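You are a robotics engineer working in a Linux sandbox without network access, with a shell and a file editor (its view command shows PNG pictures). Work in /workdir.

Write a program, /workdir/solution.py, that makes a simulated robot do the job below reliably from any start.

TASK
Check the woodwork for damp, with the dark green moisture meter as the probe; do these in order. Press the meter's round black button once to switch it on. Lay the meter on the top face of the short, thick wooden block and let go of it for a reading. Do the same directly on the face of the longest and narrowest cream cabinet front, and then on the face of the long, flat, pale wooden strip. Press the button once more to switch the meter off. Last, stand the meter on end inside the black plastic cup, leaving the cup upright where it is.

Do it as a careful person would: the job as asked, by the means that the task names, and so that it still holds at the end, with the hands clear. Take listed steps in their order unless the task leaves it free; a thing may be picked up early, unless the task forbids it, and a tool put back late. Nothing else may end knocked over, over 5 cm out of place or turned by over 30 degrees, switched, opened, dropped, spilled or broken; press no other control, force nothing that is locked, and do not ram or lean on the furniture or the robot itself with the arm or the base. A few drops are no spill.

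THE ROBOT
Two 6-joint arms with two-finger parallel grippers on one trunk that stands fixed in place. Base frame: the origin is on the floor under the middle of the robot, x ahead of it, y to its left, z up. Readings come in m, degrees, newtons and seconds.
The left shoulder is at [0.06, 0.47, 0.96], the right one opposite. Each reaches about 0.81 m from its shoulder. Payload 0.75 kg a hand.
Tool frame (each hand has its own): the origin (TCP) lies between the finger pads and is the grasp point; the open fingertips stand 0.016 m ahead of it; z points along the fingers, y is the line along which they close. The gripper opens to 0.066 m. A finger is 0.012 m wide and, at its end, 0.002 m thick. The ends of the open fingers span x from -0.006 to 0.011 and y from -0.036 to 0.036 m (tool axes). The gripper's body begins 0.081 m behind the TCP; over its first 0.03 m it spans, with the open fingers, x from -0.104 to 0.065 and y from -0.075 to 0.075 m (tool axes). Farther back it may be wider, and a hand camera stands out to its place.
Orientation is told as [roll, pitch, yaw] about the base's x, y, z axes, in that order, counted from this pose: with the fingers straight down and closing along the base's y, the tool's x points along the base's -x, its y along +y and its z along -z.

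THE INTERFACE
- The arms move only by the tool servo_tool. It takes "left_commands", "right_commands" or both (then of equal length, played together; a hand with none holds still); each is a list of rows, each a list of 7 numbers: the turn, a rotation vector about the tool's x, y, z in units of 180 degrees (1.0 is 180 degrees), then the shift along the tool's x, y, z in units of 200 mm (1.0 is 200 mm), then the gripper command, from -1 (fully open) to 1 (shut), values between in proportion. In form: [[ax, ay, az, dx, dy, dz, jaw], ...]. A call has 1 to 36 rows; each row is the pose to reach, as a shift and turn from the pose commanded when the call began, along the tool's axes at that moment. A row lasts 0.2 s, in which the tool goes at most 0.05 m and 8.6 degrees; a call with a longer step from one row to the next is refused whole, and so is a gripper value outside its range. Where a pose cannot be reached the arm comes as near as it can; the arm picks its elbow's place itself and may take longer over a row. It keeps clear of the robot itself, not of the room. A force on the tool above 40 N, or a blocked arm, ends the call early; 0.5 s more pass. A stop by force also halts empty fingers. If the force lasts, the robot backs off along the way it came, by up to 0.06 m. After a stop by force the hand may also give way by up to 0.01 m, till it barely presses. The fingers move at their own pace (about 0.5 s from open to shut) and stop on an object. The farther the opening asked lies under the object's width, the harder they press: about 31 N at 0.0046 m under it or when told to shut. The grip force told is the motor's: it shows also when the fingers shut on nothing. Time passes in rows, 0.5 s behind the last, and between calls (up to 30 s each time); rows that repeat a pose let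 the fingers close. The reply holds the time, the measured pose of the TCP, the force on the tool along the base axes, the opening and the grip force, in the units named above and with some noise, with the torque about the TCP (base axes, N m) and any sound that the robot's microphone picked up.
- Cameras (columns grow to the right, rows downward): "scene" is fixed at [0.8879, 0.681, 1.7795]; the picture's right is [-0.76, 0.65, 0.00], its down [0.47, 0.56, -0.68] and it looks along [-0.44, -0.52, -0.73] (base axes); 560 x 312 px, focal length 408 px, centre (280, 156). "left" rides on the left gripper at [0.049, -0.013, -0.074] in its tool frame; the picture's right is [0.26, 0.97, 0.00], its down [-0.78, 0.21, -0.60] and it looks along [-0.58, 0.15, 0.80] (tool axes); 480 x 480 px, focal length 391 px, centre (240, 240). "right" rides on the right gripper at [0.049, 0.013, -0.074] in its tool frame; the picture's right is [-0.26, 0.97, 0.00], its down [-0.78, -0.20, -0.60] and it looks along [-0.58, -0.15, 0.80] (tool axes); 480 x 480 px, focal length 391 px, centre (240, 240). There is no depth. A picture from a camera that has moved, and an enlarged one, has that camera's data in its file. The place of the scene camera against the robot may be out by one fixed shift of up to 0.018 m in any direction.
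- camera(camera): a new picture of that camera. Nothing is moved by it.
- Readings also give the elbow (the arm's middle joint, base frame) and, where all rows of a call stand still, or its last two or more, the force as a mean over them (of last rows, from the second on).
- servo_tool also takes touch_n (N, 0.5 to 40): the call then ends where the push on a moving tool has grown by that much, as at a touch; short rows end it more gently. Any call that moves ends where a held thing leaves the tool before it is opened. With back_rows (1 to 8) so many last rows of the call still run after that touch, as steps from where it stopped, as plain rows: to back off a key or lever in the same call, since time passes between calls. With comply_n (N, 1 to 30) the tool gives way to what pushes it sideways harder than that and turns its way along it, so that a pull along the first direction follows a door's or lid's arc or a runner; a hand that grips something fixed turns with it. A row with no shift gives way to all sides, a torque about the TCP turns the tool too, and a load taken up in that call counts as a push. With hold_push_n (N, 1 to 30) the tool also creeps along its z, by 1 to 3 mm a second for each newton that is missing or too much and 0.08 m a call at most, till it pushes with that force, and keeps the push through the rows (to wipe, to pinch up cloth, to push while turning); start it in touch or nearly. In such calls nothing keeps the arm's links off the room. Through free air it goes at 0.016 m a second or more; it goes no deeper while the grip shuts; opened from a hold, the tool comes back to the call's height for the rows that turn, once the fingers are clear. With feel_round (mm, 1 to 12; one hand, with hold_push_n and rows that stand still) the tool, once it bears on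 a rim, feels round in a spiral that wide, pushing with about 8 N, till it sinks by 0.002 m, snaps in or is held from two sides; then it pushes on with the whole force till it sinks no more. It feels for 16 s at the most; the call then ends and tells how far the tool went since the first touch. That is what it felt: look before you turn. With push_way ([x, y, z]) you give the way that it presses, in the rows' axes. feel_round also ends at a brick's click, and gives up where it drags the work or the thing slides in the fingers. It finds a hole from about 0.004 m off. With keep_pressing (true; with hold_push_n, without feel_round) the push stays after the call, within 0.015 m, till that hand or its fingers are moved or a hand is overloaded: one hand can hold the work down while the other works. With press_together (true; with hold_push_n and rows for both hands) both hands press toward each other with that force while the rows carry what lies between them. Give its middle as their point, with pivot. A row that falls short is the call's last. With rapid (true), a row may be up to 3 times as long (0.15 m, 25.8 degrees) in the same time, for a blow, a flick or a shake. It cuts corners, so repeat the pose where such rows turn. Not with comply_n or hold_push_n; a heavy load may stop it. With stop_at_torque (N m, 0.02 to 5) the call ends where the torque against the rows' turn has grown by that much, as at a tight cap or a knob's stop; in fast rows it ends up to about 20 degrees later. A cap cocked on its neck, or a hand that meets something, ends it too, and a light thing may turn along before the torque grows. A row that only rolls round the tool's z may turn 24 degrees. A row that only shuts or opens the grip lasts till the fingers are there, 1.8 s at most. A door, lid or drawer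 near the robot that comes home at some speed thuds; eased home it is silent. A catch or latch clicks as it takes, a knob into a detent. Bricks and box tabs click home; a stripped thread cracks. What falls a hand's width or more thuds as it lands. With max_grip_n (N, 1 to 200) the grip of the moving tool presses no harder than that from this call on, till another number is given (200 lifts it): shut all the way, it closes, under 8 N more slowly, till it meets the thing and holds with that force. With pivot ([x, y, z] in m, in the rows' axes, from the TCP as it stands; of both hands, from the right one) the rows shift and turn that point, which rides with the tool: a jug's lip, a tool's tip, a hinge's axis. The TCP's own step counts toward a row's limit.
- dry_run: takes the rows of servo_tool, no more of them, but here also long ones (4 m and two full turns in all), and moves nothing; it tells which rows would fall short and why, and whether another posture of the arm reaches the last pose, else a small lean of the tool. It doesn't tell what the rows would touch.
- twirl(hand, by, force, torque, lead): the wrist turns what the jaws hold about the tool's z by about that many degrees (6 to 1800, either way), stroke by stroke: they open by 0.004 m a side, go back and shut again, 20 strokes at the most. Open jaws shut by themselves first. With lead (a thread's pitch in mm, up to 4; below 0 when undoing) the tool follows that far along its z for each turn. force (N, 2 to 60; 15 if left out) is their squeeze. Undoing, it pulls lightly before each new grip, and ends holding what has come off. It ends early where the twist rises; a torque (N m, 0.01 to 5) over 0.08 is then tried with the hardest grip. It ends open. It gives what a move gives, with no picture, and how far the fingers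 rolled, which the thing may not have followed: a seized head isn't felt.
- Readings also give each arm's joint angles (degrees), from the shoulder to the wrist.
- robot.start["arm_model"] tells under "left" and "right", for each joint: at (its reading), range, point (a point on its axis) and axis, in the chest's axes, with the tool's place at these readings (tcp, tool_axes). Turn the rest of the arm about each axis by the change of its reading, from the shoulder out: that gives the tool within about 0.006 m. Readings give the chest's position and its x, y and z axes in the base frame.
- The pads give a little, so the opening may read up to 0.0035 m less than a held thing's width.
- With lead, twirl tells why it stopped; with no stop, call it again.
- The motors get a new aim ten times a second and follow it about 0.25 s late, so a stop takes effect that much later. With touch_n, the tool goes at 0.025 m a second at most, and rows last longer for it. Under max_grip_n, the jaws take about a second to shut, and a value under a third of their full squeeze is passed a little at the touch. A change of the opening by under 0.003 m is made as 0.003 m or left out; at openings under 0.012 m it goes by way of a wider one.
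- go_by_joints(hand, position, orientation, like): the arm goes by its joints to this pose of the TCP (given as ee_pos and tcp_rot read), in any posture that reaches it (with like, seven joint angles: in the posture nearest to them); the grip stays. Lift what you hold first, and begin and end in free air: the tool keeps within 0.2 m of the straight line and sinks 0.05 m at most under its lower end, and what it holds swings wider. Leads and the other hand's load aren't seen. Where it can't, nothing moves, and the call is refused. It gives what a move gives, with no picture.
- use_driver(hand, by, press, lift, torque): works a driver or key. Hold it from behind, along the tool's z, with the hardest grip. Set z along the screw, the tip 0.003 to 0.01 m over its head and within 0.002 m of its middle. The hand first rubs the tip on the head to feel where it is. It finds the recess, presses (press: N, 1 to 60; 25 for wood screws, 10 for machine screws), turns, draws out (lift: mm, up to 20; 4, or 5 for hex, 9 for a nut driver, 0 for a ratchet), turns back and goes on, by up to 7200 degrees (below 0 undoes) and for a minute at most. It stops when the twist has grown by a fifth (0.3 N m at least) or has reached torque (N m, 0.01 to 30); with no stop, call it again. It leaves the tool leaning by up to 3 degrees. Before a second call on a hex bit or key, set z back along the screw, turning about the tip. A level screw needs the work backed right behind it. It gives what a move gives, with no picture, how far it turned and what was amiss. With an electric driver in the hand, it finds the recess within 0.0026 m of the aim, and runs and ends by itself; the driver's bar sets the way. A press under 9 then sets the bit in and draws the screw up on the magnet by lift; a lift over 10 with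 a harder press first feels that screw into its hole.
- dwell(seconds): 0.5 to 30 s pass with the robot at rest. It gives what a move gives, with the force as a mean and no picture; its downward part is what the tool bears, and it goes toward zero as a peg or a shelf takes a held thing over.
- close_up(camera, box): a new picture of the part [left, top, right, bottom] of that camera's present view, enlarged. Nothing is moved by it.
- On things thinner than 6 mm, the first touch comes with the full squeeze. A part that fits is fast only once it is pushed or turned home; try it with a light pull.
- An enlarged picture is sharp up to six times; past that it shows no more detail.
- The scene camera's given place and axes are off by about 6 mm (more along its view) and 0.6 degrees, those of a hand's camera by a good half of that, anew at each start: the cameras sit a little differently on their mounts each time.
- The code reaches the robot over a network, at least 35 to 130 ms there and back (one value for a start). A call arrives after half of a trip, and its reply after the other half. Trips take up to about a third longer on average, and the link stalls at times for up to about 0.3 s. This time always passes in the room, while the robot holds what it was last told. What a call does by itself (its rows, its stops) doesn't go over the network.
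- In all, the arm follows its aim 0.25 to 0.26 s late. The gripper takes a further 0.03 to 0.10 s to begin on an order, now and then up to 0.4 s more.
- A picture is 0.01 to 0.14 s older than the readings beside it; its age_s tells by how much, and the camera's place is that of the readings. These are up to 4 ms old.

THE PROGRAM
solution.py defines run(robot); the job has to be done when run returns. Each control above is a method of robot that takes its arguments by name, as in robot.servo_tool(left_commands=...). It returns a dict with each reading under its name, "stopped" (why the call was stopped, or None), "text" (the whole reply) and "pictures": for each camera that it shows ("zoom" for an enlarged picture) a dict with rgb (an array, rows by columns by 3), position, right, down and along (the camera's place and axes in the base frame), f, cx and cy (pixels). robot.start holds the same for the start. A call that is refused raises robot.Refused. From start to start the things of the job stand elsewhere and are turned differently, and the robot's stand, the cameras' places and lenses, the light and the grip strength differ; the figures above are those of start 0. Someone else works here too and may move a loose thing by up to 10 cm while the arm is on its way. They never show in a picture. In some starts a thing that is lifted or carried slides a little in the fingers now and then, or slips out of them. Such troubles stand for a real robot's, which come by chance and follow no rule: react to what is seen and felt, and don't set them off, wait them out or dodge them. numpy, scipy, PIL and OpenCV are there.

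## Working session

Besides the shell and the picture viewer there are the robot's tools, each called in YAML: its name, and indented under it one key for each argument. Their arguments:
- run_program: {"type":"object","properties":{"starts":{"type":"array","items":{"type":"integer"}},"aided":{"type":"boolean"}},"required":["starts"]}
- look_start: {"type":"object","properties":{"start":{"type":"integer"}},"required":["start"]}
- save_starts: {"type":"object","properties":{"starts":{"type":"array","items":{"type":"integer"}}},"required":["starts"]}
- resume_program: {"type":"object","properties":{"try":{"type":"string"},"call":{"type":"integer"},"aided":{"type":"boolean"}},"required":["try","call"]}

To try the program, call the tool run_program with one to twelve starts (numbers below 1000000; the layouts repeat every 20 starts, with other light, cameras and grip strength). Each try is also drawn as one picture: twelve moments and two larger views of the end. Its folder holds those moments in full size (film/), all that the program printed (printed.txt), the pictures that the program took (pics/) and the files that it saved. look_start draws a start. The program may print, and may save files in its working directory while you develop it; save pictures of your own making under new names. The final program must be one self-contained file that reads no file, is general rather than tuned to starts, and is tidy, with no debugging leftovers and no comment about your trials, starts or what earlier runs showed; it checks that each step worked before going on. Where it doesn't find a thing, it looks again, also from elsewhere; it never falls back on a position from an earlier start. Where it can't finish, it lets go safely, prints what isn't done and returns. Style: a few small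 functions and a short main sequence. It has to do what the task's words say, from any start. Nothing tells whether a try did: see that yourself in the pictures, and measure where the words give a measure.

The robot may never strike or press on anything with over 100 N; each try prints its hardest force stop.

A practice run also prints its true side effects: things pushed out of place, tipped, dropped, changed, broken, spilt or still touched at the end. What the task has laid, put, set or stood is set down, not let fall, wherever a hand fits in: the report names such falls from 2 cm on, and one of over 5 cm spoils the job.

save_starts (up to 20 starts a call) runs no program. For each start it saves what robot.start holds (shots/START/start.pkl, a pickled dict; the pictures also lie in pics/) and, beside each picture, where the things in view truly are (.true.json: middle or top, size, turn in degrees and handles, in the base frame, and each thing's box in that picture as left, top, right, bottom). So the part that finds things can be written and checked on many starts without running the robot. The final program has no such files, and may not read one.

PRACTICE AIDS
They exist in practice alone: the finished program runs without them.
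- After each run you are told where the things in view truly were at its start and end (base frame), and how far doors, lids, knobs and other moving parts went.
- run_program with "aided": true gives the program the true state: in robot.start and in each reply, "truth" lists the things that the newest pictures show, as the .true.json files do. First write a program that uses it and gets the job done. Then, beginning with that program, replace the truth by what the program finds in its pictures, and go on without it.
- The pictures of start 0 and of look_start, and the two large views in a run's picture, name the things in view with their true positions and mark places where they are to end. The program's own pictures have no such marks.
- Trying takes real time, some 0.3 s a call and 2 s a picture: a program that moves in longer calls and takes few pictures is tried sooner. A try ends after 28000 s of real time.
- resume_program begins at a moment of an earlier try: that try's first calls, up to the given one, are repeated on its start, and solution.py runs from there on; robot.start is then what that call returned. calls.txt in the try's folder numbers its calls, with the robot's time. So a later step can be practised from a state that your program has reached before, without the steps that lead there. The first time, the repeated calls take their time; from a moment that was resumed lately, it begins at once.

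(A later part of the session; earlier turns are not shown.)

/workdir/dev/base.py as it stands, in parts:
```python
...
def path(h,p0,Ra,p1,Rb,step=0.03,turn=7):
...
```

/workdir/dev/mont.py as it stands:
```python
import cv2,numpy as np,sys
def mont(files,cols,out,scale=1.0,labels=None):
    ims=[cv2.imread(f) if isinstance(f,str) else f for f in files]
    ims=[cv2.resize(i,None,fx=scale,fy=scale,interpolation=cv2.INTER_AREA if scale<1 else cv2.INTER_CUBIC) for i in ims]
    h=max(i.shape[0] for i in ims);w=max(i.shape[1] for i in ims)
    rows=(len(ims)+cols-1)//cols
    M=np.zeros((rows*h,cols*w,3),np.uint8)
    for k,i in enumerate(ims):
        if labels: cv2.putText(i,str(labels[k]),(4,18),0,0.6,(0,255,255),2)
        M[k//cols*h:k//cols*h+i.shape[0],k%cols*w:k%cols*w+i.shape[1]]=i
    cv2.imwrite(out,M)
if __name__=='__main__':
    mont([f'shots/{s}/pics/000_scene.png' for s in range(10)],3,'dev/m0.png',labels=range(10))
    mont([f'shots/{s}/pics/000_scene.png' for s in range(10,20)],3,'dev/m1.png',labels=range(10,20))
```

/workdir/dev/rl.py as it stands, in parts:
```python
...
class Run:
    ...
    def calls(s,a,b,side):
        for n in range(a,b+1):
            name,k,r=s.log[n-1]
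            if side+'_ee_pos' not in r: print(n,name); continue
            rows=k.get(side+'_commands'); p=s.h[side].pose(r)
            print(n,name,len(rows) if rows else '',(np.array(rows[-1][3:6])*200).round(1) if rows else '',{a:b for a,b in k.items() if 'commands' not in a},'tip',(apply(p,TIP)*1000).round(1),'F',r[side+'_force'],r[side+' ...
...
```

```bash
cd /workdir; sed -n '640,$p' dev/src.py; cat dev/tail.py; cat dev/rl.py; cat dev/ed.py; cat dev/moved.py; cat dev/build.py
```

```text
        """From how far above its place the meter has to come straight down."""
        return 0.015 + (self.cup.height if support is self.cup else 0)

    def plan(self, hand, grips, support, places):
        """The cheapest of the grips together with the cheapest of the places that go with it."""
        around, beside, best = self.clearance(), self.clearance(but=support), (np.inf, None, None)
        for cost, grip in grips:
            cost += 0 if hand.holds() else self.strain(hand, self.meter.pose @ grip, around)
            for extra, place in places:
                if cost + extra < best[0]:
                    strain = self.strain(hand, place @ grip, beside, apply(place, self.meter.body), self.entry(support))
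                    strain += 2 * norm((place - self.meter.pose)[:3, 0])
                    best = min(best, (cost + extra + strain, grip, place), key=lambda plan: plan[0])
        if best[1] is None:
            raise Mishap(f"the meter or the {support.name} is out of reach")
        note("plan", hand.side, support.name, round(best[0], 1), "lean", round(np.degrees(np.arccos(-best[1][2, 2]))), "tip", apply(best[1], TIP).round(3), "posture", np.round(hand.posture(best[2] @ best[1]), 2))
        return best[1:]

    def travel(self, hand, goal):
        """Go up, across and down to the goal, no higher than it takes to clear what stands between."""
        start, clearance, body = hand.pose(), self.clearance(), self.outline(hand)
        for height in np.arange(min(start[2, 3], goal[2, 3]), max(start[2, 3], goal[2, 3], 1.1) + 0.01, 0.01):
            ends = [raised(pose, max(0, height - pose[2, 3])) for pose in (start, goal)]
            swept = np.vstack([apply(pose, body) for pose in hand.way(*ends, 0.02)])
            if clearance(swept) > 0.03 and swept[:, 2].min() > WORK_AREA[2] + 0.035:
                break
        pace = 0.02 if hand.holds() else 0.03
        for pose, tolerance in zip((*ends, goal), (0.007, 0.012, 0.005 if hand.holds() else 0.012)):
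            hand.go(pose, tolerance, pace)

    # handling the meter

    def confirm(self, shot):
        """Whether a look from close by shows the meter about where it is thought to lie."""
        expected = self.meter.pose
        guess = fit([shot], self.meter, [expected @ slide for slide in SLIDES], ANY_LEVEL)[0]
        return track([shot], self.meter, [guess @ rock for rock in ROCKS], TILTED, 0.62) and gap(self.meter.pose, expected) < 0.018

    def approach(self, hand, grip):
        """Stop short of a pose on the meter, and look whether the meter is still there."""
        self.travel(hand, backed(self.meter.pose @ grip, STAND_OFF))
        if not self.confirm(hand.shot()):
            raise Mishap("the meter is not where it was")
        return self.meter.pose @ grip

    def take(self, hand, grip):
        goal = self.approach(hand, grip)
        hand.go(raised(goal, HOVER), 0.004, 0.01)
        if hand.sink(goal, -0.002)[2] > 0.01:
            raise Mishap("the fingers do not get down beside the meter")
        hand.grip(True)
        self.held = inv(hand.pose()) @ self.meter.pose
        self.held[1, 3] = 0
        if not hand.holds():
            raise Mishap("the fingers missed the meter")

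    def check_hold(self, hand):
        """See how the meter sits in the fingers now; the farther it seems to have slid, the plainer that has to show."""
        shot, tool = hand.shot(), hand.pose()
        if not hand.holds():
            raise Mishap("the meter slipped from the fingers")
        expected = self.meter.hull(tool @ self.held)
        fits = [fit([shot], self.meter, [raised(tool, -sag) @ hinge(TIP, Y, tilt) @ self.held @ slide], PINCHED)
                for sag in (0, 0.007) for tilt in (0, -10, 10) for slide in SLIDES[1:-1]]
        pose, quality = max(fits, key=lambda found: found[1] - 10 * norm(self.meter.hull(found[0]) - expected, axis=1).mean())
        note("hold", round(quality, 2), ((inv(tool @ self.held) @ pose)[:3, 3] * 1000).round(1), Rotation.from_matrix((inv(tool @ self.held) @ pose)[:3, :3]).as_rotvec(degrees=True).round(1))
        note_pose(self.meter, pose, quality)
        if quality > 0.55:
            self.held = inv(tool) @ pose
        return shot

    def set_down(self, hand, place):
        """Lower the meter until it bears, let go and draw back."""
        off = hand.sink(place @ inv(self.held), 0.003)
        if off[2] > 0.016 or norm(off[:2]) > 0.014:
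            raise Mishap("the meter did not come to rest where it should")
        self.meter.pose = frame(off * [1, 1, 0]) @ place
        self.let_go(hand)

    @staticmethod
    def let_go(hand):
        hand.grip(False)
        hand.go(backed(hand.pose(), STAND_OFF), 0.012, 0.01)

    def recover(self, hand):
        """After a mishap: put the meter back if it is still held, and get the open hand clear."""
        if hand.holds():
            try:
                self.travel(hand, raised(self.meter.pose @ inv(self.held), HOVER))
                self.set_down(hand, self.meter.pose)
            except Mishap:
                if hand.holds():
                    hand.sink(raised(hand.pose(), -0.2), 0)
                    hand.grip(False)
        elif hand.jaw > 0:
            self.meter.pose = frame([*hand.pose()[:2, 3], self.front.top()[0, 2]])
        hand.move(raised(hand.pose(), 0.06), 0.01)
        hand.grip(False)

    def park(self, hand):
        if hand.jaw > 0:
            self.recover(hand)
        self.travel(hand, hand.home)

    def carry(self, hand, support, places, grips):
        """Bring the meter over one of the places on a support, which may be moved meanwhile; returns that place."""
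        self.locate(hand, self.meter)
        if support.colour:
            self.locate(hand, support)
            before = search([self.overview()], support, support.pose[:3, 3], 0.04, 0.3)[0]
        grip, place = self.plan(hand, grips, support, places())
        self.take(hand, grip)
        for _ in range(3):
            self.travel(hand, raised(place @ inv(self.held), self.entry(support) + 0.025))
            if support.colour != "wood":
                return place
            shot = self.overview()
            (_, stayed), (now, moved) = (search([shot], support, before[:3, 3], radius, 0.3) for radius in (0.009, 0.12))
            note("watch", support.name, round(stayed, 2), round(moved, 2), ((now - before)[:2, 3] * 1000).round())
            if moved < max(stayed + 0.12, 0.35):
                return place
            support.pose, before = frame(support.pose[:3, 3] + (now - before)[:3, 3], now[:3, :3]), now
            place = self.plan(hand, [(0, inv(self.held))], support, places())[1]
        raise Mishap(f"the {support.name} does not stay put")

    # the steps

    def lit(self, hand):
        return display_lit(self.locate(hand, self.meter), self.meter)

    def switch(self, hand, on):
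        """Press the button, unless the display shows that this is done already."""
        if self.lit(hand) == on:
            return
        around = self.clearance()
        presses = [(0.2 * lean, frame(BUTTON, attitude(heading, lean)) @ frame([-0.007, 0, -0.016]))
                   for lean in (0, 15, 30) for heading in range(0, 360, 30)]
        costs = [cost + self.strain(hand, self.meter.pose @ press, around) + abs(hand.posture(self.meter.pose @ press)[3]) / 100
                 for cost, press in presses]
        if min(costs) == np.inf:
            raise Mishap("the button is out of reach")
        goal = self.approach(hand, presses[np.argmin(costs)][1])
        hand.grip(True)
        hand.go(raised(goal, HOVER), 0.004, 0.01)
        hand.sink(goal, 0.014, 18)
        hand.go(raised(goal, HOVER + 0.02), 0.012, 0.01)
        hand.grip(False)
        if self.lit(hand) != on:
            raise Mishap("the display did not change")

    def lay(self, hand, support, places):
        """Lay the meter on a support, leave it for a reading and see that it lies there."""
        place = self.carry(hand, support, places, grips((0, -0.012, 0.012, -0.024, 0.024), (0, 10, 20, 26, 32, 38, 45)))
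        self.check_hold(hand)
        self.set_down(hand, place)
        self.robot.dwell(seconds=2)
        if not self.confirm(hand.shot()):
            self.locate(hand, self.meter)
        miss = (self.meter.pose - place)[:3, 3]
        note("laid", (miss * 1000).round(1))
        if norm(miss[:2]) > 0.02 or abs(miss[2]) > 0.012 or self.meter.pose[2, 2] < 0.99:
            raise Mishap(f"the meter does not lie well on the {support.name}")

    def cup_shows(self, shot, meter_pose):
        """Whether the cup's rim shows round the meter about where it is thought to be."""
        guesses = [frame(shift) @ self.cup.pose for shift in box((-0.008, -0.008, 0), (0.008, 0.008, 0), 0.008)]
        return track([shot.hide([self.meter.hull(meter_pose)])], self.cup, guesses, SAME_LEVEL, 0.6)

    def cup_filled(self, shot):
        """Whether the meter's green shows in the mouth of the cup."""
        mouth = np.vstack([disc(radius, self.cup.height) for radius in (0.008, 0.016, 0.024)])
        note("green", sample(shot.colours["green"], shot.project(apply(self.cup.pose, mouth))[None]).mean())
        return sample(shot.colours["green"], shot.project(apply(self.cup.pose, mouth))[None]).mean() > 0.3

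    def stow(self, hand):
        """Stand the meter in the cup, unless it is there already, and see that both stand."""
        if self.cup_filled(self.locate(hand, self.cup)):
            return
        self.carry(hand, self.cup, self.in_cup, grips((0.038,), (35, 40, 45)))
        shot, now = self.check_hold(hand), hand.pose() @ self.held
        if not self.cup_shows(shot, now):
            raise Mishap("the cup does not show under the meter")
        place = min((pose for _, pose in self.in_cup()), key=lambda pose: norm((pose - now)[:3, :3]))
        hand.go(raised(place @ inv(self.held), self.cup.height + 0.03), 0.004, 0.01)
        self.set_down(hand, place)
        shot = hand.shot()
        if not (self.cup_shows(shot, self.meter.pose) and self.cup_filled(shot)):
            raise Mishap("the meter does not stand in the cup")

    # where the meter may go, as (cost, pose)

    def shared(self, pose):
        """A cost that is least where both hands reach."""
        return 100 * max(norm(pose[:3, 3] - hand.shoulder) for hand in (self.left, self.right)), pose

    def on_block(self):
        return [(130 * abs(x) + 4 * abs(np.sin(np.radians(yaw))), self.block.pose @ frame([x, 0, self.block.height], turn(Z, yaw)))
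                for x in (0, -0.015, 0.015) for yaw in range(0, 360, 15)]

    def on_frame(self):
        return [self.shared(self.front.pose @ frame([x, y, self.front.height], turn(Z, yaw)))
                for x in np.arange(-0.3, 0.31, 0.02) for y in (-0.0875, 0.0875) for yaw in (0, 180)]

    def on_panel(self):
        return [(30 * abs(x), self.front.pose @ frame([x, 0, 0.011], turn(Z, yaw)))
                for x in np.arange(-0.24, 0.25, 0.02) for yaw in (0, 180)]

    def on_strip(self):
        return [self.shared(self.strip.pose @ frame([x, 0, self.strip.height], turn(Z, yaw)))
                for x in np.arange(-0.075, 0.08, 0.015) for yaw in (0, 180)]

    def in_cup(self):
        middle = self.cup.pose[:3, 3] + (self.meter.length / 2 + 0.004) * Z
        return [(0, frame(middle, turn(Z, yaw) @ turn(Y, pitch)) @ frame(-self.meter.height / 2 * Z))
                for yaw in range(0, 360, 10) for pitch in (-90, 90)]


def persist(bench, hand, step, *arguments):
    """Try a step until it has worked; tells the last mishap if it never does."""
    trouble = None
    for _ in range(6):
        try:
            if trouble:
                bench.recover(hand)
            return step(*arguments)
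        except (Mishap, bench.robot.Refused) as mishap:
            trouble = str(mishap)
            note("MISHAP", trouble)
    return trouble


def run(robot):
    bench = Bench(robot)
    left, right = bench.left, bench.right
    steps = [("finding the things", right, bench.survey),
             ("switching the meter on", right, bench.switch, right, True),
             ("the reading on the block", right, bench.lay, right, bench.block, bench.on_block),
             ("the reading on the cabinet front", right, bench.lay, right, bench.front, bench.on_frame),
             ("the reading on its panel", left, bench.lay, left, bench.front, bench.on_panel),
             ("the reading on the strip", left, bench.lay, left, bench.strip, bench.on_strip),
             ("switching the meter off", right, bench.switch, right, False),
             ("standing the meter in the cup", right, bench.stow, right)]
    for number, (name, hand, *step) in enumerate(steps):
        note("==", name)
        trouble = persist(bench, hand, *step)
        if trouble or number + 1 == len(steps) or steps[number + 1][1] is not hand:
            persist(bench, hand, bench.park, hand)
        if trouble:
            print(f"Stopped: {trouble}. Not done: {', '.join(left_over[0] for left_over in steps[number:])}.")
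            return


# ---- development only
import pickle as _pk, time as _tm
np.set_printoptions(linewidth=200, suppress=True)
_S = {"truth": {}, "log": [], "notes": [], "t": 0}
_NAMES = {"meter": "moisture meter", "block": "glued corner block", "strip": "maple stile", "cup": "black plastic cup", "cabinet front": "narrow cabinet front"}
def note(*a):
    line = f"[{len(_S['log'])} {_S['t']:.0f}s] " + " ".join(str(x) for x in a)
    _S["notes"].append(line)
    if a[0] in ("MISHAP",): print(line[:160])
def note_pose(thing, pose, q):
    t = _S["truth"].get(_NAMES[thing.name]); mid = apply(pose, thing.height / 2 * Z)
    yaw = np.degrees(np.arctan2(pose[1, 0], pose[0, 0]))
    s = f"{thing.name} q {q:.2f} at {mid.round(3)} yaw {yaw:.0f}"
    if t: s += f" err {((mid - t['centre']) * 1000).round(1)} {(yaw - t['yaw'] + 45) % 90 - 45:.1f} tilt {t.get('tilt')}"
    note("   ", s)
class _Rec:
    def __init__(s, r): s.r, s.start, s.Refused = r, r.start, r.Refused
    def __getattr__(s, name):
        def f(**k):
            out = getattr(s.r, name)(**k)
            if out.get("truth"): _S["truth"] = {t["name"]: t for t in out["truth"]}
            _S["t"] = out.get("t", _S["t"])
            keep = dict(out); keep["pictures"] = {c: {**p, "rgb": cv2.imencode(".png", p["rgb"])[1]} for c, p in (out.get("pictures") or {}).items()}
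            _S["log"].append((name, k, keep))
            if out.get("stopped") and "as much as was asked" not in out["stopped"]: note("STOP", out["stopped"][:100])
            if out.get("heard"): note("heard", out["heard"])
            return out
        return f
_run, _Bench = run, Bench
class Bench(_Bench):
    def __init__(s, r): super().__init__(r); _S["bench"] = s
def run(robot):
    t0 = _tm.process_time()
    try: _run(_Rec(robot))
    finally:
        b = _S.get("bench"); note("cpu", round(_tm.process_time() - t0))
        open("notes.txt", "w").write("\n".join(_S["notes"]) + "\n")
        _pk.dump((robot.start, _S["log"], {h.side: (h.errors, h.mount, h.cast) for h in (b.left, b.right)}, b.clutter), open("log.pkl", "wb"))
import sys,time,pickle,glob; sys.path.insert(0,'dev')
import cur2
from cur2 import *
from mont import mont
NAMES=cur2._NAMES
class Fake:
    def __init__(s,start): s.start=start
class Run:
    def __init__(s,name):
        s.start,s.log,cal,clut=pickle.load(open(f'runs/{name}/log.pkl','rb')); s.b=Bench(Fake(s.start)); s.b.clutter=clut
        s.h={'left':s.b.left,'right':s.b.right}
        for k,h in s.h.items(): h.errors,h.mount,h.cast=(*cal[k],None)[:3]
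    def reply(s,n):
        "call number n (1-based) merged with the last readings"
        r=dict(s.log[n-1][2]); r['pictures']={c:{**p,'rgb':cv2.imdecode(p['rgb'],1)} for c,p in r['pictures'].items()}
        k=n-1
        while 'left_ee_pos' not in s.log[k][2]: k-=1
        return {**s.log[k][2],**r}
    def side(s,n): return list(s.log[n-1][2]['pictures'])[0]
    def shot(s,n):
        r=s.reply(n); c=s.side(n)
        if c=='scene':
            p=r['pictures'][c]; return Shot(p,camera_pose(p),[apply(h.pose(r),GRIPPER) for h in s.h.values()])
        return s.h[c].shot(r)
    def truth(s,n):
        T={}
        for k in range(n):
            T.update({t['name']:t for t in s.log[k][2].get('truth') or []})
        return T
    def tpose(s,n,t):
        T=s.truth(n); x=T[NAMES[t.name]]; p=frame([*x['centre'][:2],x['foot_top_z'][0]],turn(Z,x['yaw']+(90 if t.name=='meter' else 0)))
        if t.name=='meter' and 'moisture meter button' in T and (np.array(T['moisture meter button']['centre'])-x['centre'])@p[:3,0]<0: p=p@frame(0,turn(Z,180))
        return p
    def pics(s): return [n+1 for n,l in enumerate(s.log) if l[0]=='camera']
    def calls(s,a,b,side):
        for n in range(a,b+1):
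            name,k,r=s.log[n-1]
            if side+'_ee_pos' not in r: print(n,name); continue
            rows=k.get(side+'_commands'); p=s.h[side].pose(r)
            print(n,name,len(rows) if rows else '',(np.array(rows[-1][3:6])*200).round(1) if rows else '',{a:b for a,b in k.items() if 'commands' not in a},'tip',(apply(p,TIP)*1000).round(1),'F',r[side+'_force'],r[side+'_gripper_width'],(r['stopped'] or '')[:70],r.get('heard') or '')
def draw(shot,ts=(),gain=1):
    im=cv2.cvtColor(np.clip(shot.image*gain,0,255).astype('u1'),cv2.COLOR_RGB2BGR); im[shot.seen==0]//=2
    for k,(t,p) in enumerate(ts):
        P,U,N,_=edges(shot,t,p,2)
        for u in shot.project(apply(p,P)): cv2.circle(im,tuple(np.round((u-.5)*8).astype(int)),7,[(0,0,255),(0,255,255),(255,255,0)][k%3],-1,cv2.LINE_AA,3)
    return im
def rep(*pairs, path='dev/src.py'):
    s=open(path).read()
    for a,b in zip(pairs[::2],pairs[1::2]):
        assert s.count(a)==1,(s.count(a),a)
        s=s.replace(a,b)
    open(path,'w').write(s)
def block(start,end,new,path='dev/src.py'):
    s=open(path).read(); assert s.count(start)==1,(s.count(start),start)
    i=s.index(start); j=s.index(end,i+1) if end else len(s)
    open(path,'w').write(s[:i]+new+s[j:])
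import sys; sys.path.insert(0,'dev')
from rl import *
def moved(nm,thr=.0025):
    r=Run(nm); last={}; out=[]
    for n,(name,k,o) in enumerate(r.log,1):
        for t in o.get('truth') or []:
            if 'meter' in t['name'] or 'arm' in t['name']: continue
            if t['name'] in last and norm(np.subtract(t['centre'],last[t['name']]))>thr:
                out.append(f"{n}:{t['name'].split()[-1]}{(np.subtract(t['centre'],last[t['name']])*1000).round().astype(int)[:2]}"); last[t['name']]=t['centre']
            last.setdefault(t['name'],t['centre'])
    return out
if __name__=='__main__':
    for f in sorted(glob.glob(f'runs/{sys.argv[1]}*')): print(f[9:],*moved(f[5:]))
import sys,re
s=open('dev/src.py').read()
if 'final' in sys.argv:
    s=''.join(l for l in s.splitlines(True) if not re.match(r'\s*note(_pose)?\(',l))
    open('solution.py','w').write(s)
else:
    s+=open('dev/tail.py').read()
    open('solution.py','w').write(s); open('dev/cur2.py','w').write(s)
```

```bash
cd /workdir; python3 dev/moved.py 013; python3 - <<'E'
import sys; sys.path.insert(0,'dev')
from rl import *
for nm,n,side in (('013_start59',103,'right'),('013_start50',99,'right'),('013_start50',130,'right'),('013_start42',128,'right')):
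    r=Run(nm); print(nm,n); r.calls(n-12,n+2,side)
    print([ (k+1) for k,l in enumerate(r.log) if l[2].get('truth') and n-15<k<n+5])
E
```

```text
start42 128:block[-3  2] 293:cup[-2 -2] 296:cup[3 0] 298:cup[3 4]
start50 99:block[-8 -3] 130:front[ -5 -12] 130:stile[ -5 -11] 220:stile[-5 10] 293:cup[-9  3]
start52 111:block[0 4] 195:stile[-2  3] 261:cup[ 3 -1] 265:cup[ 4 -1]
start55 319:cup[-3  5]
start59 103:block[-6 -7]
start63 253:stile[-2  9] 327:cup[2 2] 330:cup[ 7 -3]
013_start59 103
91 camera
92 dwell   {'seconds': 0.5} tip [ 719.2 -270.1  944.6] F [-20.1, -11.2, -2.3] 0.0542  
93 camera
94 servo_tool 4 [8.8 1.5 8.1] {} tip [ 720.1 -268.3  935.7] F [3.9, 3.1, 4.3] 0.0542  
95 servo_tool 4 [ 9.  -0.4  8. ] {} tip [ 719.4 -268.5  922.7] F [-3.4, -2.6, 1.6] 0.0542  
96 servo_tool 4 [8.6 0.1 8.3] {} tip [ 718.4 -268.8  908.3] F [10.4, 6.7, 2.8] 0.0542  
97 servo_tool 2 [3.7 0.2 3.4] {} tip [ 719.6 -269.   907.4] F [5.3, 4.4, 5.0] 0.0542  
98 servo_tool 2 [3.7 0.1 3.4] {} tip [ 719.6 -269.   903. ] F [2.7, 2.5, 4.4] 0.0542  
99 servo_tool 2 [3.7 0.1 3.4] {} tip [ 720.8 -269.5  902.5] F [12.4, 8.2, 8.8] 0.0542  
100 servo_tool 2 [3.7 0.2 3.3] {} tip [ 721.7 -269.5  902.7] F [8.7, 5.4, 8.9] 0.0542  
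101 servo_tool 2 [3.7 0.1 3.3] {} tip [ 722.5 -269.5  902.2] F [20.7, 13.1, 13.9] 0.0542  
102 servo_tool 5 [0. 0. 0.] {} tip [ 722.6 -269.4  901.2] F [-9.7, -3.8, 6.6] 0.066  
103 servo_tool 10 [ -4.4  -1.5 -89.9] {} tip [ 661.3 -247.   928.4] F [24.9, 14.3, 0.4] 0.066  
104 servo_tool 4 [-25.4  -1.4 -24.1] {} tip [ 660.7 -246.9  962.2] F [20.2, 13.0, -1.0] 0.066  
105 dwell   {'seconds': 2} tip [ 660.6 -247.1  963.2] F [18.6, 11.8, 0.0] 0.066  
[90, 91, 92, 93, 94, 95, 96, 97, 98, 99, 100, 101, 102, 103, 104, 105, 106, 107, 108]
013_start50 99
87 servo_tool 2 [19.5 -2.3 25.5] {} tip [ 725.2 -265.3  951.8] F [4.8, 2.3, 5.2] 0.0544  
88 camera
89 dwell   {'seconds': 0.5} tip [ 725.2 -266.2  950.6] F [0.4, 1.0, 4.2] 0.0544  
90 camera
91 servo_tool 4 [10.  -1.7  7.4] {} tip [ 721.  -267.6  932.4] F [-17.6, -5.2, -4.0] 0.0544  
92 servo_tool 4 [6.8 0.1 9.9] {} tip [ 722.  -268.3  919.3] F [1.0, 0.8, 2.6] 0.0544  
93 servo_tool 4 [7.6 0.6 9.3] {} tip [ 722.8 -268.1  912.9] F [7.0, 3.4, 4.2] 0.0544  
94 servo_tool 2 [ 3.  -0.1  4. ] {} tip [ 722.9 -267.9  909.2] F [5.2, 1.3, 4.3] 0.0544  
95 servo_tool 2 [ 3.  -0.1  4. ] {} tip [ 723.8 -268.   907.6] F [5.8, 2.1, 5.6] 0.0544  
96 servo_tool 2 [ 3.1 -0.1  4. ] {} tip [ 724.4 -267.8  904.8] F [7.4, 3.3, 7.7] 0.0544  
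97 servo_tool 2 [ 3.1 -0.1  3.9] {} tip [ 725.4 -268.1  903.6] F [18.3, 8.9, 12.9] 0.0544  
98 servo_tool 5 [0. 0. 0.] {} tip [ 725.9 -267.1  904. ] F [-9.9, -4.8, -2.0] 0.0659  
99 servo_tool 10 [  1.9  -1.5 -90. ] {} tip [ 668.3 -265.2  941.1] F [24.8, 9.6, 0.1] 0.0659  
100 servo_tool 4 [-18.1   1.7 -26.3] {} tip [ 665.8 -263.5  971.5] F [20.7, 9.1, -0.3] 0.0659  
101 dwell   {'seconds': 2} tip [ 665.8 -263.4  972.3] F [17.7, 7.2, -0.7] 0.0659  
[86, 87, 88, 89, 90, 91, 92, 93, 94, 95, 96, 97, 98, 99, 100, 101, 102, 103, 104]
013_start50 130
118 servo_tool 25 [ 274.3  178.1 -267. ] {} tip [369.1 -30.3 995.4] F [13.9, 13.3, -1.6] 0.0544  
119 servo_tool 5 [58.4  4.3 65.8] {} tip [365.  -22.6 929. ] F [1.4, 0.8, 4.5] 0.0544  
120 servo_tool 2 [17.2 -1.8 13.1] {} tip [365.9 -25.8 905.9] F [-5.2, -3.1, 1.9] 0.0544  
121 dwell   {'seconds': 0.5} tip [365.9 -26.  904.4] F [-6.0, -4.3, 0.8] 0.0544  
122 camera
123 servo_tool 12 [11.2 -1.   5.8] {} tip [367.8 -27.8 894.2] F [1.1, 2.1, 4.5] 0.0544  
124 servo_tool 4 [9.9 0.9 6.8] {} tip [366.1 -27.6 881.9] F [1.2, 3.6, 3.3] 0.0544  
125 servo_tool 4 [10.  -0.7  6.6] {} tip [365.9 -27.8 869.9] F [1.3, 2.6, 4.2] 0.0544  
126 servo_tool 2 [ 4.2 -0.2  2.8] {} tip [366.9 -27.1 869.2] F [0.5, 0.1, 8.7] 0.0544  
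127 servo_tool 2 [ 4.2 -0.2  2.7] {} tip [367.2 -26.2 867.4] F [0.1, 1.0, 10.1] 0.0544  
128 servo_tool 2 [ 4.2 -0.2  2.7] {} tip [367.  -25.7 866.3] F [-1.7, -1.0, 12.4] 0.0544  
129 servo_tool 5 [0. 0. 0.] {} tip [367.3 -25.2 866.8] F [-1.1, 1.3, 3.1] 0.0659  
130 servo_tool 10 [ -1.5   2.2 -90. ] {} tip [ 362.4 -102.9  891.7] F [11.6, 9.3, -8.0] 0.0659  
131 servo_tool 3 [-20.5  -0.8 -11.9] {} tip [ 364.6 -101.4  914.5] F [5.7, 5.9, -6.4] 0.0659  
132 dwell   {'seconds': 2} tip [ 364.3 -101.5  915.5] F [2.1, 3.8, -6.4] 0.0659  
[117, 118, 119, 120, 121, 122, 123, 124, 125, 126, 127, 128, 129, 130, 131, 132, 133, 134, 135]
013_start42 128
116 camera
117 dwell   {'seconds': 0.5} tip [ 706.8 -346.6  943.8] F [-8.7, -2.0, -0.4] 0.0543  
118 camera
119 servo_tool 4 [8.2 0.2 8.9] {} tip [ 705.3 -348.2  926.3] F [10.6, 4.4, 3.8] 0.0543  
120 servo_tool 4 [7.2 2.  9.5] {} tip [ 703.3 -348.6  906.4] F [17.8, 5.9, 1.5] 0.0543  
121 servo_tool 2 [2.8 0.3 4.2] {} tip [ 704.1 -348.6  905.2] F [11.9, 4.8, 2.1] 0.0543  
122 servo_tool 2 [2.8 0.3 4.1] {} tip [ 704.3 -348.9  900.6] F [10.5, 3.9, 2.0] 0.0543  
123 servo_tool 2 [2.8 0.3 4.1] {} tip [ 705.4 -348.8  900.4] F [12.9, 4.8, 4.7] 0.0543  
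124 servo_tool 2 [2.8 0.3 4.1] {} tip [ 706.5 -349.1  900.4] F [9.1, 3.6, 6.4] 0.0543  
125 servo_tool 2 [2.9 0.2 4.1] {} tip [ 708.6 -348.6  900.3] F [17.9, 6.0, 10.6] 0.0543  
126 servo_tool 2 [2.9 0.2 4.1] {} tip [ 708.8 -348.7  900.3] F [17.2, 4.8, 13.0] 0.0543  
127 servo_tool 5 [0. 0. 0.] {} tip [ 708.  -349.   898.2] F [7.5, 2.3, 9.6] 0.066  
128 servo_tool 10 [ -4.2  -1.7 -89.9] {} tip [ 661.2 -338.1  944.8] F [22.2, 6.8, -0.8] 0.066  
129 servo_tool 3 [-14.4  -1.7 -24.7] {} tip [ 658.1 -338.3  971.2] F [9.0, 2.7, -4.7] 0.066  
130 dwell   {'seconds': 2} tip [ 658.1 -337.4  972.8] F [9.9, 3.0, -3.2] 0.066  
[115, 116, 117, 118, 119, 120, 121, 122, 123, 124, 125, 126, 127, 128, 129, 130, 131, 132, 133]
```

```bash
cd /workdir; for s in 42 55; do grep -n -E "display|heard|MISHAP|sink|==" runs/013_start$s/notes.txt | head -16; done; python3 - <<'E'
import sys; sys.path.insert(0,'dev')
from rl import *
r=Run('013_start42')
for n in range(50,80):
    t=[x for x in (r.log[n-1][2].get('truth') or []) if 'meter' in x['name']]
    if t and n in (52,60,70,79): print(n,t)
E
```

```text
1:[0 0s] == finding the things
17:[47 81s] == switching the meter on
20:[50 106s] display 0.93
22:[60 123s] heard click
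23:[62 125s] sink 19 [3.  0.1 1.6] [9.7, 2.1, 18.1]
26:[68 134s] display 0.95
27:[68 134s] MISHAP the display did not change
30:[73 140s] display 0.95
32:[85 158s] heard click
33:[88 161s] sink 24 [ 4.9 -0.4  1.7] [6.8, 2.0, 21.0]
36:[94 170s] display 0.23
37:[94 170s] == the reading on the block
44:[110 192s] sink 3 [ 0.1 -1.  -2.4] [2.8, 0.5, 5.8]
48:[126 211s] sink 10 [ 3.4 -2.   0.4] [17.2, 4.8, 13.0]
51:[132 220s] == the reading on the cabinet front
56:[145 241s] sink 0 [-1.2 -1.7  1.5] [9.1, 3.3, 4.1]
1:[0 0s] == finding the things
21:[46 100s] == switching the meter on
24:[49 132s] display 0.97
26:[60 150s] heard click
27:[61 152s] sink 7 [ 1.  -0.1 -4.9] [5.4, 1.9, 21.4]
30:[67 160s] display 0.98
31:[67 160s] MISHAP the display did not change
34:[72 167s] display 0.98
36:[84 183s] heard click
37:[85 184s] sink 16 [ 2.1 -0.3 -6.2] [4.6, 1.5, 21.6]
40:[91 193s] display 0.31
41:[91 193s] == the reading on the block
48:[106 215s] sink 6 [ 0.8 -1.   1.9] [2.3, 1.9, 7.5]
53:[124 240s] sink 41 [1.8 0.3 0.3] [21.7, 10.0, 12.0]
58:[133 256s] == the reading on the cabinet front
63:[144 272s] sink 4 [ 1.3 -1.3 -1.7] [0.9, 0.1, 4.5]
52 [{'name': 'moisture meter button', 'centre': [0.598, -0.352, 0.889], 'handles': [[0.598, -0.352, 0.893]], 'moves': 'slides', 'axis': [0.0, 0.0, -1.0], 'now': -0.0, 'shut_open': [0.0, 0.004]}, {'name': 'moisture meter', 'centre': [0.584, -0.352, 0.871], 'size': [0.055, 0.12, 0.026], 'yaw': 89.0, 'tilt': 0, 'foot_top_z': [0.858, 0.884]}]
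60 [{'name': 'moisture meter button', 'centre': [0.599, -0.352, 0.885], 'handles': [[0.599, -0.352, 0.889]], 'moves': 'slides', 'axis': [0.0, 0.0, -1.0], 'now': 0.004, 'shut_open': [0.0, 0.004]}, {'name': 'moisture meter', 'centre': [0.585, -0.352, 0.871], 'size': [0.055, 0.12, 0.026], 'yaw': 89.0, 'tilt': 0, 'foot_top_z': [0.858, 0.884]}]
70 [{'name': 'moisture meter button', 'centre': [0.597, -0.353, 0.889], 'handles': [[0.597, -0.353, 0.893]], 'moves': 'slides', 'axis': [0.0, 0.0, -1.0], 'now': -0.0, 'shut_open': [0.0, 0.004]}, {'name': 'moisture meter', 'centre': [0.582, -0.353, 0.871], 'size': [0.055, 0.12, 0.026], 'yaw': 89.0, 'tilt': 0, 'foot_top_z': [0.858, 0.884]}]
79 [{'name': 'moisture meter button', 'centre': [0.597, -0.353, 0.889], 'handles': [[0.597, -0.353, 0.893]], 'moves': 'slides', 'axis': [0.0, 0.0, -1.0], 'now': -0.0, 'shut_open': [0.0, 0.004]}, {'name': 'moisture meter', 'centre': [0.582, -0.353, 0.871], 'size': [0.055, 0.12, 0.026], 'yaw': 89.0, 'tilt': 0, 'foot_top_z': [0.858, 0.884]}]
```

```bash
cd /workdir; python3 - <<'E'
import sys; sys.path.insert(0,'dev')
from rl import *
def show(nm,a,b):
    r=Run(nm); print(nm)
    for n in range(a,b+1):
        t=[x for x in (r.log[n-1][2].get('truth') or []) if 'button' in x['name']]
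        print('   btn',t[0]['now'] if t else None, r.log[n-1][2].get('t'), end=' '); r.calls(n,n,'right')
show('013_start42',56,66); show('013_start42',82,91); show('013_start55',57,64); show('013_start55',82,88)
E
cat runs/013_start42/printed.txt | head -40; ls runs/013_start42
```

```text
013_start42
   btn -0.0 118.4 56 servo_tool 4 [ 1.4  0.9 12.1] {} tip [ 603.6 -351.3  920.5] F [1.6, 1.1, 5.4] 0.0  
   btn -0.0 119.8 57 servo_tool 4 [ 7.5  1.  10.2] {} tip [ 599.6 -352.7  906.6] F [4.9, 0.1, 5.6] 0.0  
   btn -0.0 121.2 58 servo_tool 4 [ 3.6  2.2 11.3] {} tip [ 599.9 -351.7  895.9] F [3.3, -0.2, 5.6] 0.0  
   btn 0.0014 122.1 59 servo_tool 2 [1.5 0.3 4.8] {} tip [ 600.3 -351.6  893.6] F [1.6, 0.9, 8.3] 0.0  
   btn 0.004 123.1 60 servo_tool 2 [1.5 0.3 4.8] {} tip [ 601.1 -351.3  891. ] F [4.7, 0.2, 9.4] 0.0  click
   btn 0.004 124.1 61 servo_tool 2 [1.5 0.3 4.8] {} tip [ 602.2 -351.2  890.5] F [9.7, 2.2, 15.9] 0.0  
   btn 0.004 125.1 62 servo_tool 2 [1.5 0.3 4.8] {} tip [ 602.6 -351.   890.3] F [9.7, 2.1, 18.1] 0.0  
   btn -0.0 126.9 63 servo_tool 6 [-15.3  -3.1 -56.4] {} tip [ 594.2 -350.7  917.6] F [-7.4, -2.8, -6.6] 0.0  
   btn -0.0 128.3 64 servo_tool 4 [-11.9  -3.  -29. ] {} tip [ 599.5 -350.5  940.2] F [-0.7, 0.6, -7.7] 0.0  
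   btn -0.0 130.2 65 servo_tool 5 [0. 0. 0.] {} tip [ 599.7 -350.   942. ] F [6.9, 2.0, -5.6] 0.066  
   btn -0.0 132.9 66 servo_tool 10 [ 22.   -0.9 -72.3] {} tip [ 553.4 -338.7 1036.4] F [-25.4, -0.9, -9.0] 0.066  
013_start42
   btn -0.0 154.6 82 servo_tool 4 [ 5.1  0.8 11. ] {} tip [ 596.3 -353.1  900.7] F [3.6, 1.3, 4.7] 0.0  
   btn -0.0 155.6 83 servo_tool 2 [1.4 0.3 4.8] {} tip [ 597.3 -352.9  896.4] F [1.9, 0.0, 5.9] 0.0  
   btn 0.0018 156.6 84 servo_tool 2 [1.5 0.3 4.8] {} tip [ 597.6 -353.   893.4] F [-2.5, -0.8, 6.0] 0.0  
   btn 0.004 157.6 85 servo_tool 2 [1.5 0.3 4.8] {} tip [ 599.2 -352.7  890.8] F [3.1, 1.2, 9.9] 0.0  click
   btn 0.004 158.6 86 servo_tool 2 [1.5 0.3 4.8] {} tip [ 600.4 -352.6  890.6] F [11.1, 2.7, 14.2] 0.0  
   btn 0.004 159.6 87 servo_tool 2 [1.5 0.3 4.8] {} tip [ 602.2 -352.2  890.5] F [7.5, 2.5, 16.9] 0.0  
   btn 0.004 160.6 88 servo_tool 2 [1.6 0.3 4.7] {} tip [ 603.2 -352.2  890.5] F [6.8, 2.0, 21.0] 0.0  
   btn -0.0 162.3 89 servo_tool 6 [-14.3  -2.6 -56.7] {} tip [ 592.3 -352.2  917.2] F [-9.7, -3.1, -4.8] 0.0  
   btn -0.0 163.7 90 servo_tool 4 [-12.2  -2.1 -29.4] {} tip [ 596.9 -350.3  936.1] F [2.2, -0.2, -7.2] 0.0  
   btn -0.0 165.7 91 servo_tool 5 [0. 0. 0.] {} tip [ 597.7 -349.9  940. ] F [-1.6, -0.8, -6.6] 0.066  
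013_start55
   btn -0.0 147.4 57 servo_tool 4 [-0.8  0.8 12. ] {} tip [ 400.3 -264.5  903.6] F [3.0, 2.6, 6.9] 0.0  
   btn -0.0 148.4 58 servo_tool 2 [0.  0.1 5. ] {} tip [ 400.4 -264.4  898.3] F [3.6, 1.5, 6.1] 0.0  
   btn 0.0003 149.4 59 servo_tool 2 [-0.   0.1  5. ] {} tip [ 400.9 -264.2  894.4] F [2.3, 2.3, 7.1] 0.0  
   btn 0.004 150.5 60 servo_tool 2 [0.  0.1 5. ] {} tip [ 401.  -264.3  890.6] F [1.4, 0.7, 9.7] 0.0  click
   btn 0.004 151.5 61 servo_tool 2 [0.  0.1 5. ] {} tip [ 402.  -263.8  890.4] F [5.4, 1.9, 21.4] 0.0  
   btn -0.0 153.5 62 servo_tool 7 [  0.3  -0.3 -64.9] {} tip [ 397.9 -266.1  930.3] F [-1.2, -0.9, -8.9] 0.0  
   btn -0.0 154.7 63 servo_tool 3 [ -1.8   0.  -25.4] {} tip [ 400.5 -263.4  955.1] F [0.4, 0.2, -7.1] 0.0  
   btn -0.0 156.7 64 servo_tool 5 [0. 0. 0.] {} tip [ 401.2 -262.8  957.6] F [0.0, -0.2, -6.7] 0.0659  
013_start55
   btn -0.0 181.1 82 servo_tool 2 [0.  0.1 5. ] {} tip [ 397.7 -266.5  897.5] F [3.2, 1.1, 6.5] 0.0  
   btn 0.0018 182.1 83 servo_tool 2 [0.  0.1 5. ] {} tip [ 398.6 -265.8  892.9] F [3.2, 0.3, 7.6] 0.0  
   btn 0.004 183.1 84 servo_tool 2 [0.  0.1 5. ] {} tip [ 398.8 -265.8  890.6] F [4.6, 1.2, 14.3] 0.0  click
   btn 0.004 184.1 85 servo_tool 2 [0.  0.1 5. ] {} tip [ 400.3 -265.1  890.4] F [4.6, 1.5, 21.6] 0.0  
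   btn -0.0 186.1 86 servo_tool 7 [  0.8  -0.2 -66.3] {} tip [ 393.4 -266.7  929.8] F [-0.8, 0.4, -8.3] 0.0  
   btn -0.0 187.4 87 servo_tool 3 [ -2.6  -0.8 -27.3] {} tip [ 397.5 -264.5  958. ] F [-0.7, -0.8, -8.0] 0.0  
   btn -0.0 189.5 88 servo_tool 5 [0. 0. 0.] {} tip [ 398.1 -264.4  959.9] F [0.6, -0.8, -7.4] 0.0659  
[68 134s] MISHAP the display did not change
calls.txt
film
film.png
log.pkl
notes.txt
pics
printed.txt
solution.py
```

```bash
cd /workdir; python3 - <<'E'
import sys; sys.path.insert(0,'dev')
from rl import *
r=Run('013_start42')
for n in (59,60,61,63,85):
    o=r.log[n-1][2]; print(n,list(o.keys()),list(o['pictures'])); print(o['text'][:1500]); print()
print(r.log[59][2]['truth'])
E
sed -n 55,66p runs/013_start42/calls.txt; ls runs/013_start42/film runs/013_start42/pics | head -40
```

```text
59 ['stopped', 'text', 't', 'left_ee_pos', 'left_tcp_rot', 'left_force', 'left_moment', 'left_gripper_width', 'left_grip_force', 'left_joint angles', 'left_elbow', 'right_ee_pos', 'right_tcp_rot', 'right_force', 'right_moment', 'right_gripper_width', 'right_grip_force', 'right_joint angles', 'right_elbow', "right joints allow a turn about the tool's z of", 'chest position', 'chest axes', 'truth', 'pictures'] []
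t: 122.1
left_ee_pos: [0.2508, 0.47, 1.1508]
left_tcp_rot: [-0.9, -1.7, -2.8]
left_force: [0.2, 1.1, 0.4]
left_moment: [0.04, 0.0, 0.01]
left_gripper_width: 0.066
left_grip_force: 0.0
left_joint angles: [-1.0, -29.8, 0.0, 100.2, 1.0, 108.0, -3.5]
left_elbow: [-0.0371, 0.4682, 1.2501]
right_ee_pos: [0.6035, -0.3483, 0.9107]
right_tcp_rot: [-3.5, -17.0, 3.4]
right_force: [1.6, 0.9, 8.3]
right_moment: [-0.09, 0.44, -0.05]
right_gripper_width: 0.0
right_grip_force: 23.1
right_joint angles: [15.0, 32.8, 0.0, 72.4, -7.9, 59.2, 15.3]
right_elbow: [0.265, -0.4151, 1.1799]
right joints allow a turn about the tool's z of: [160.0, -190.0]
chest position: [0.0002, -0.0, 0.96]
chest axes: [[1.0, 0.0, 0.0], [0.0, 1.0, 0.0], [0.0, 0.0, 1.0]]

60 ['stopped', 'text', 't', 'left_ee_pos', 'left_tcp_rot', 'left_force', 'left_moment', 'left_gripper_width', 'left_grip_force', 'left_joint angles', 'left_elbow', 'right_ee_pos', 'right_tcp_rot', 'right_force', 'right_moment', 'right_gripper_width', 'right_grip_force', 'right_joint angles', 'right_elbow', "right joints allow a turn about the tool's z of", 'chest position', 'chest axes', 'heard', 'truth', 'pictures'] []
t: 123.1
left_ee_pos: [0.2508, 0.47, 1.1508]
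left_tcp_rot: [-0.9, -1.7, -2.8]
left_force: [2.1, -0.3, -0.3]
left_moment: [-0.01, -0.01, -0.05]
left_gripper_width: 0.066
left_grip_force: 0.0
left_joint angles: [-1.0, -29.8, 0.0, 100.2, 1.0, 108.0, -3.5]
left_elbow: [-0.0371, 0.4682, 1.2501]
right_ee_pos: [0.6042, -0.3479, 0.9081]
right_tcp_rot: [-3.4, -17.1, 3.3]
right_force: [4.7, 0.2, 9.4]
right_moment: [-0.05, 0.52, -0.05]
right_gripper_width: 0.0
right_grip_force: 23.8
right_joint angles: [15.0, 33.0, 0.0, 72.6, -7.9, 58.6, 15.4]
right_elbow: [0.266, -0.4149, 1.179]
right joints allow a turn about the tool's z of: [160.0, -190.0]
chest position: [0.0001, -0.0, 0.96]
chest axes: [[1.0, 0.0, 0.0002], [0.0, 1.0, 0.0], [-0.0002, 0.0, 1.0]]
heard: click

61 ['stopped', 'text', 't', 'left_ee_pos', 'left_tcp_rot', 'left_force', 'left_moment', 'left_gripper_width', 'left_grip_force', 'left_joint angles', 'left_elbow', 'right_ee_pos', 'right_tcp_rot', 'right_force', 'right_moment', 'right_gripper_width', 'right_grip_force', 'right_joint angles', 'right_elbow', "right joints allow a turn about the tool's z of", 'chest position', 'chest axes', 'truth', 'pictures'] []
t: 124.1
left_ee_pos: [0.2508, 0.47, 1.1508]
left_tcp_rot: [-0.9, -1.7, -2.8]
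left_force: [1.3, 0.3, 0.2]
left_moment: [-0.02, 0.01, 0.01]
left_gripper_width: 0.066
left_grip_force: 0.0
left_joint angles: [-1.0, -29.8, 0.0, 100.2, 1.0, 108.0, -3.5]
left_elbow: [-0.0379, 0.4682, 1.2501]
right_ee_pos: [0.6051, -0.3477, 0.9076]
right_tcp_rot: [-3.3, -17.8, 3.3]
right_force: [9.7, 2.2, 15.9]
right_moment: [0.03, 0.66, -0.11]
right_gripper_width: 0.0
right_grip_force: 23.4
right_joint angles: [15.0, 32.8, 0.0, 73.2, -8.0, 57.5, 15.5]
right_elbow: [0.2651, -0.4151, 1.1801]
right joints allow a turn about the tool's z of: [160.0, -190.0]
chest position: [-0.0002, 0.0001, 0.96]
chest axes: [[1.0, 0.0, 0.0004], [0.0, 1.0, -0.0001], [-0.0004, 0.0001, 1.0]]

63 ['stopped', 'text', 't', 'left_ee_pos', 'left_tcp_rot', 'left_force', 'left_moment', 'left_gripper_width', 'left_grip_force', 'left_joint angles', 'left_elbow', 'right_ee_pos', 'right_tcp_rot', 'right_force', 'right_moment', 'right_gripper_width', 'right_grip_force', 'right_joint angles', 'right_elbow', "right joints allow a turn about the tool's z of", 'chest position', 'chest axes', 'truth', 'pictures'] []
t: 126.9
left_ee_pos: [0.2508, 0.47, 1.1508]
left_tcp_rot: [-0.9, -1.7, -2.8]
left_force: [1.7, -0.2, 0.7]
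left_moment: [0.03, 0.02, -0.01]
left_gripper_width: 0.066
left_grip_force: 0.1
left_joint angles: [-1.0, -29.8, 0.0, 100.2, 1.0, 108.0, -3.5]
left_elbow: [-0.0379, 0.4682, 1.2501]
right_ee_pos: [0.5983, -0.3482, 0.9345]
right_tcp_rot: [-4.1, -14.1, 3.6]
right_force: [-7.4, -2.8, -6.6]
right_moment: [-0.05, -0.37, 0.02]
right_gripper_width: 0.0
right_grip_force: 23.2
right_joint angles: [15.2, 32.6, 0.0, 67.6, -7.5, 67.0, 14.3]
right_elbow: [0.264, -0.4141, 1.1809]
right joints allow a turn about the tool's z of: [160.0, -190.0]
chest position: [0.0002, -0.0, 0.96]
chest axes: [[1.0, 0.0, 0.0], [0.0, 1.0, 0.0], [0.0, 0.0, 1.0]]

85 ['stopped', 'text', 't', 'left_ee_pos', 'left_tcp_rot', 'left_force', 'left_moment', 'left_gripper_width', 'left_grip_force', 'left_joint angles', 'left_elbow', 'right_ee_pos', 'right_tcp_rot', 'right_force', 'right_moment', 'right_gripper_width', 'right_grip_force', 'right_joint angles', 'right_elbow', "right joints allow a turn about the tool's z of", 'chest position', 'chest axes', 'heard', 'truth', 'pictures'] []
t: 157.6
left_ee_pos: [0.2506, 0.47, 1.151]
left_tcp_rot: [-0.9, -1.8, -2.8]
left_force: [1.1, 0.2, 0.0]
left_moment: [-0.02, -0.03, 0.01]
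left_gripper_width: 0.066
left_grip_force: 0.0
left_joint angles: [-1.0, -29.9, 0.0, 100.2, 1.0, 108.0, -3.5]
left_elbow: [-0.0379, 0.4682, 1.2501]
right_ee_pos: [0.6023, -0.3493, 0.9079]
right_tcp_rot: [-3.5, -17.2, 3.5]
right_force: [3.1, 1.2, 9.9]
right_moment: [-0.01, 0.53, -0.13]
right_gripper_width: 0.0
right_grip_force: 25.5
right_joint angles: [15.0, 32.5, 0.0, 73.5, -8.0, 58.1, 15.2]
right_elbow: [0.2641, -0.4151, 1.1811]
right joints allow a turn about the tool's z of: [160.0, -190.0]
chest position: [-0.0, 0.0001, 0.96]
chest axes: [[1.0, 0.0, 0.0002], [0.0, 1.0, -0.0001], [-0.0002, 0.0001, 1.0]]
heard: click

[{'name': 'moisture meter button', 'centre': [0.599, -0.352, 0.885], 'handles': [[0.599, -0.352, 0.889]], 'moves': 'slides', 'axis': [0.0, 0.0, -1.0], 'now': 0.004, 'shut_open': [0.0, 0.004]}, {'name': 'moisture meter', 'centre': [0.585, -0.352, 0.871], 'size': [0.055, 0.12, 0.026], 'yaw': 89.0, 'tilt': 0, 'foot_top_z': [0.858, 0.884]}, {'name': 'glued corner block', 'centre': [0.731, -0.353, 0.877], 'size': [0.12, 0.05, 0.038], 'yaw': -73.0, 'tilt': 0, 'foot_top_z': [0.858, 0.896]}, {'name': 'narrow cabinet front', 'centre': [0.405, 0.128, 0.848], 'size': [0.775, 0.24, 0.019], 'yaw': 88.0, 'tilt': 0, 'foot_top_z': [0.839, 0.858]}, {'name': 'maple stile', 'centre': [0.418, -0.02, 0.859], 'size': [0.28, 0.066, 0.019], 'yaw': 89.0, 'tilt': 0, 'foot_top_z': [0.85, 0.869]}, {'name': 'black plastic cup', 'centre': [0.555, -0.229, 0.887], 'size': [0.084, 0.082, 0.095], 'yaw': 90.0, 'tilt': 0, 'foot_top_z': [0.839, 0.934]}, {'name': 'hinged cabinet front', 'centre': [0.553, -0.585, 0.85], 'size': [0.615, 0.5, 0.022], 'yaw': 91.0, 'tilt': 0, 'foot_top_z': [0.839, 0.861]}, {'name': 'kitchen plan', 'centre': [0.724, -0.102, 0.83], 'corners': [[0.449, -0.109, 0.859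], [0.872, -0.341, 0.82], [1.005, -0.095, 0.82], [0.576, 0.137, 0.847]], 'top_z': 0.865, 'own_corners': [[0.872, -0.341, 0.82], [1.005, -0.095, 0.82], [0.576, 0.137, 0.847], [0.449, -0.109, 0.859]], 'lies_open': 1.0}, {'name': 'right hinge arm', 'centre': [0.316, -0.389, 0.89], 'handles': [[0.318, -0.389, 0.898]], 'moves': 'turns', 'axis': [-0.01, 1.0, 0.0], 'pivot': [0.326, -0.389, 0.863], 'now': -0.0, 'shut_open': [0.0, 80.0]}, {'name': 'short cabinet front', 'centre': [0.471, 0.042, 0.829], 'size': [0.595, 0.305, 0.019], 'yaw': 89.0, 'tilt': 0, 'foot_top_z': [0.82, 0.839]}, {'name': 'cabinet drawer box', 'centre': [0.618, -0.741, 0.907], 'size': [0.599, 0.3, 0.15], 'yaw': 94.0, 'tilt': 0, 'foot_top_z': [0.832, 0.982]}]
55 117.0 s servo_tool
56 118.4 s servo_tool
57 119.8 s servo_tool
58 121.2 s servo_tool
59 122.1 s servo_tool
60 123.1 s servo_tool
61 124.1 s servo_tool
62 125.1 s servo_tool
63 126.9 s servo_tool
64 128.3 s servo_tool
65 130.2 s servo_tool
66 132.9 s servo_tool
runs/013_start42/film:
00_0s.png
01_29s.png
02_63s.png
03_105s.png
04_133s.png
05_168s.png
06_196s.png
07_238s.png
08_297s.png
09_351s.png
10_411s.png
11_490s.png

runs/013_start42/pics:
000_left.json
000_left.png
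000_right.json
000_right.png
000_scene.json
000_scene.png
003_scene.json
003_scene.png
007_left.json
007_left.png
010_left.json
010_left.png
014_left.json
014_left.png
017_left.json
017_left.png
021_left.json
021_left.png
025_left.json
025_left.png
028_left.json
028_left.png
035_right.json
035_right.png
038_right.json
```

```bash
cd /workdir; for d in runs/0*; do if [ -f $d/notes.txt ]; then echo -n "$d: "; grep -E "heard|display" $d/notes.txt | sed -E 's/\[[0-9]+ [0-9]+s\] //' | tr '\n' '|' | cut -c1-260; echo; fi; done
```

```text
runs/009_start0: display 0.96|heard click|display 0.23|

runs/009_start21: display 0.99|heard click|display 0.28|

runs/010_start0: display 0.96|heard click|display 0.18|

runs/010_start21: display 0.99|heard click|display 0.24|display 0.23|heard click|display 0.97|

runs/011_start0: display 0.96|heard click|display 0.17|display 0.25|heard click|display 0.94|

runs/011_start21: display 0.98|heard click|display 0.22|display 0.23|heard click|display 0.97|

runs/011_start23: display 0.94|heard click|display 0.22|display 0.18|heard click|display 0.96|

runs/011_start35: display 0.98|heard click|display 0.24|

runs/012_start23: display 0.94|heard click|display 0.23|display 0.19|heard click|display 0.96|

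runs/012_start35: display 0.98|heard click|display 0.24|display 0.21|heard click|display 0.97|

runs/012_start42: display 0.94|heard click|display 0.27|display 0.16|heard click|display 0.96|

runs/012_start44: display 0.94|heard click|display 0.4|display 0.34|heard click|display 0.96|

runs/012_start49: display 0.97|heard click|display 0.28|display 0.25|heard click|display 0.96|

runs/012_start50: display 0.97|heard click|display 0.28|display 0.28|heard click|display 0.96|

runs/012_start52: display 0.96|heard click|display 0.04|

runs/012_start59: display 0.98|heard click|display 0.97|MISHAP the display did not change|display 0.97|display 0.96|MISHAP the display did not change|display 0.97|heard click|display 0.22|display 0.21|heard click|display 0.96|

runs/013_start42: display 0.93|heard click|display 0.95|MISHAP the display did not change|display 0.95|heard click|display 0.23|display 0.17|heard click|display 0.97|

runs/013_start50: display 0.97|heard click|display 0.27|display 0.27|heard click|display 0.96|

runs/013_start52: display 0.96|heard click|display 0.06|display 0.08|heard click|display 0.97|

runs/013_start55: display 0.97|heard click|display 0.98|MISHAP the display did not change|display 0.98|heard click|display 0.31|display 0.28|heard click|display 0.96|

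runs/013_start59: display 0.98|heard click|display 0.2|

runs/013_start63: display 0.94|heard click|display 0.39|display 0.42|heard click|display 0.95|
```

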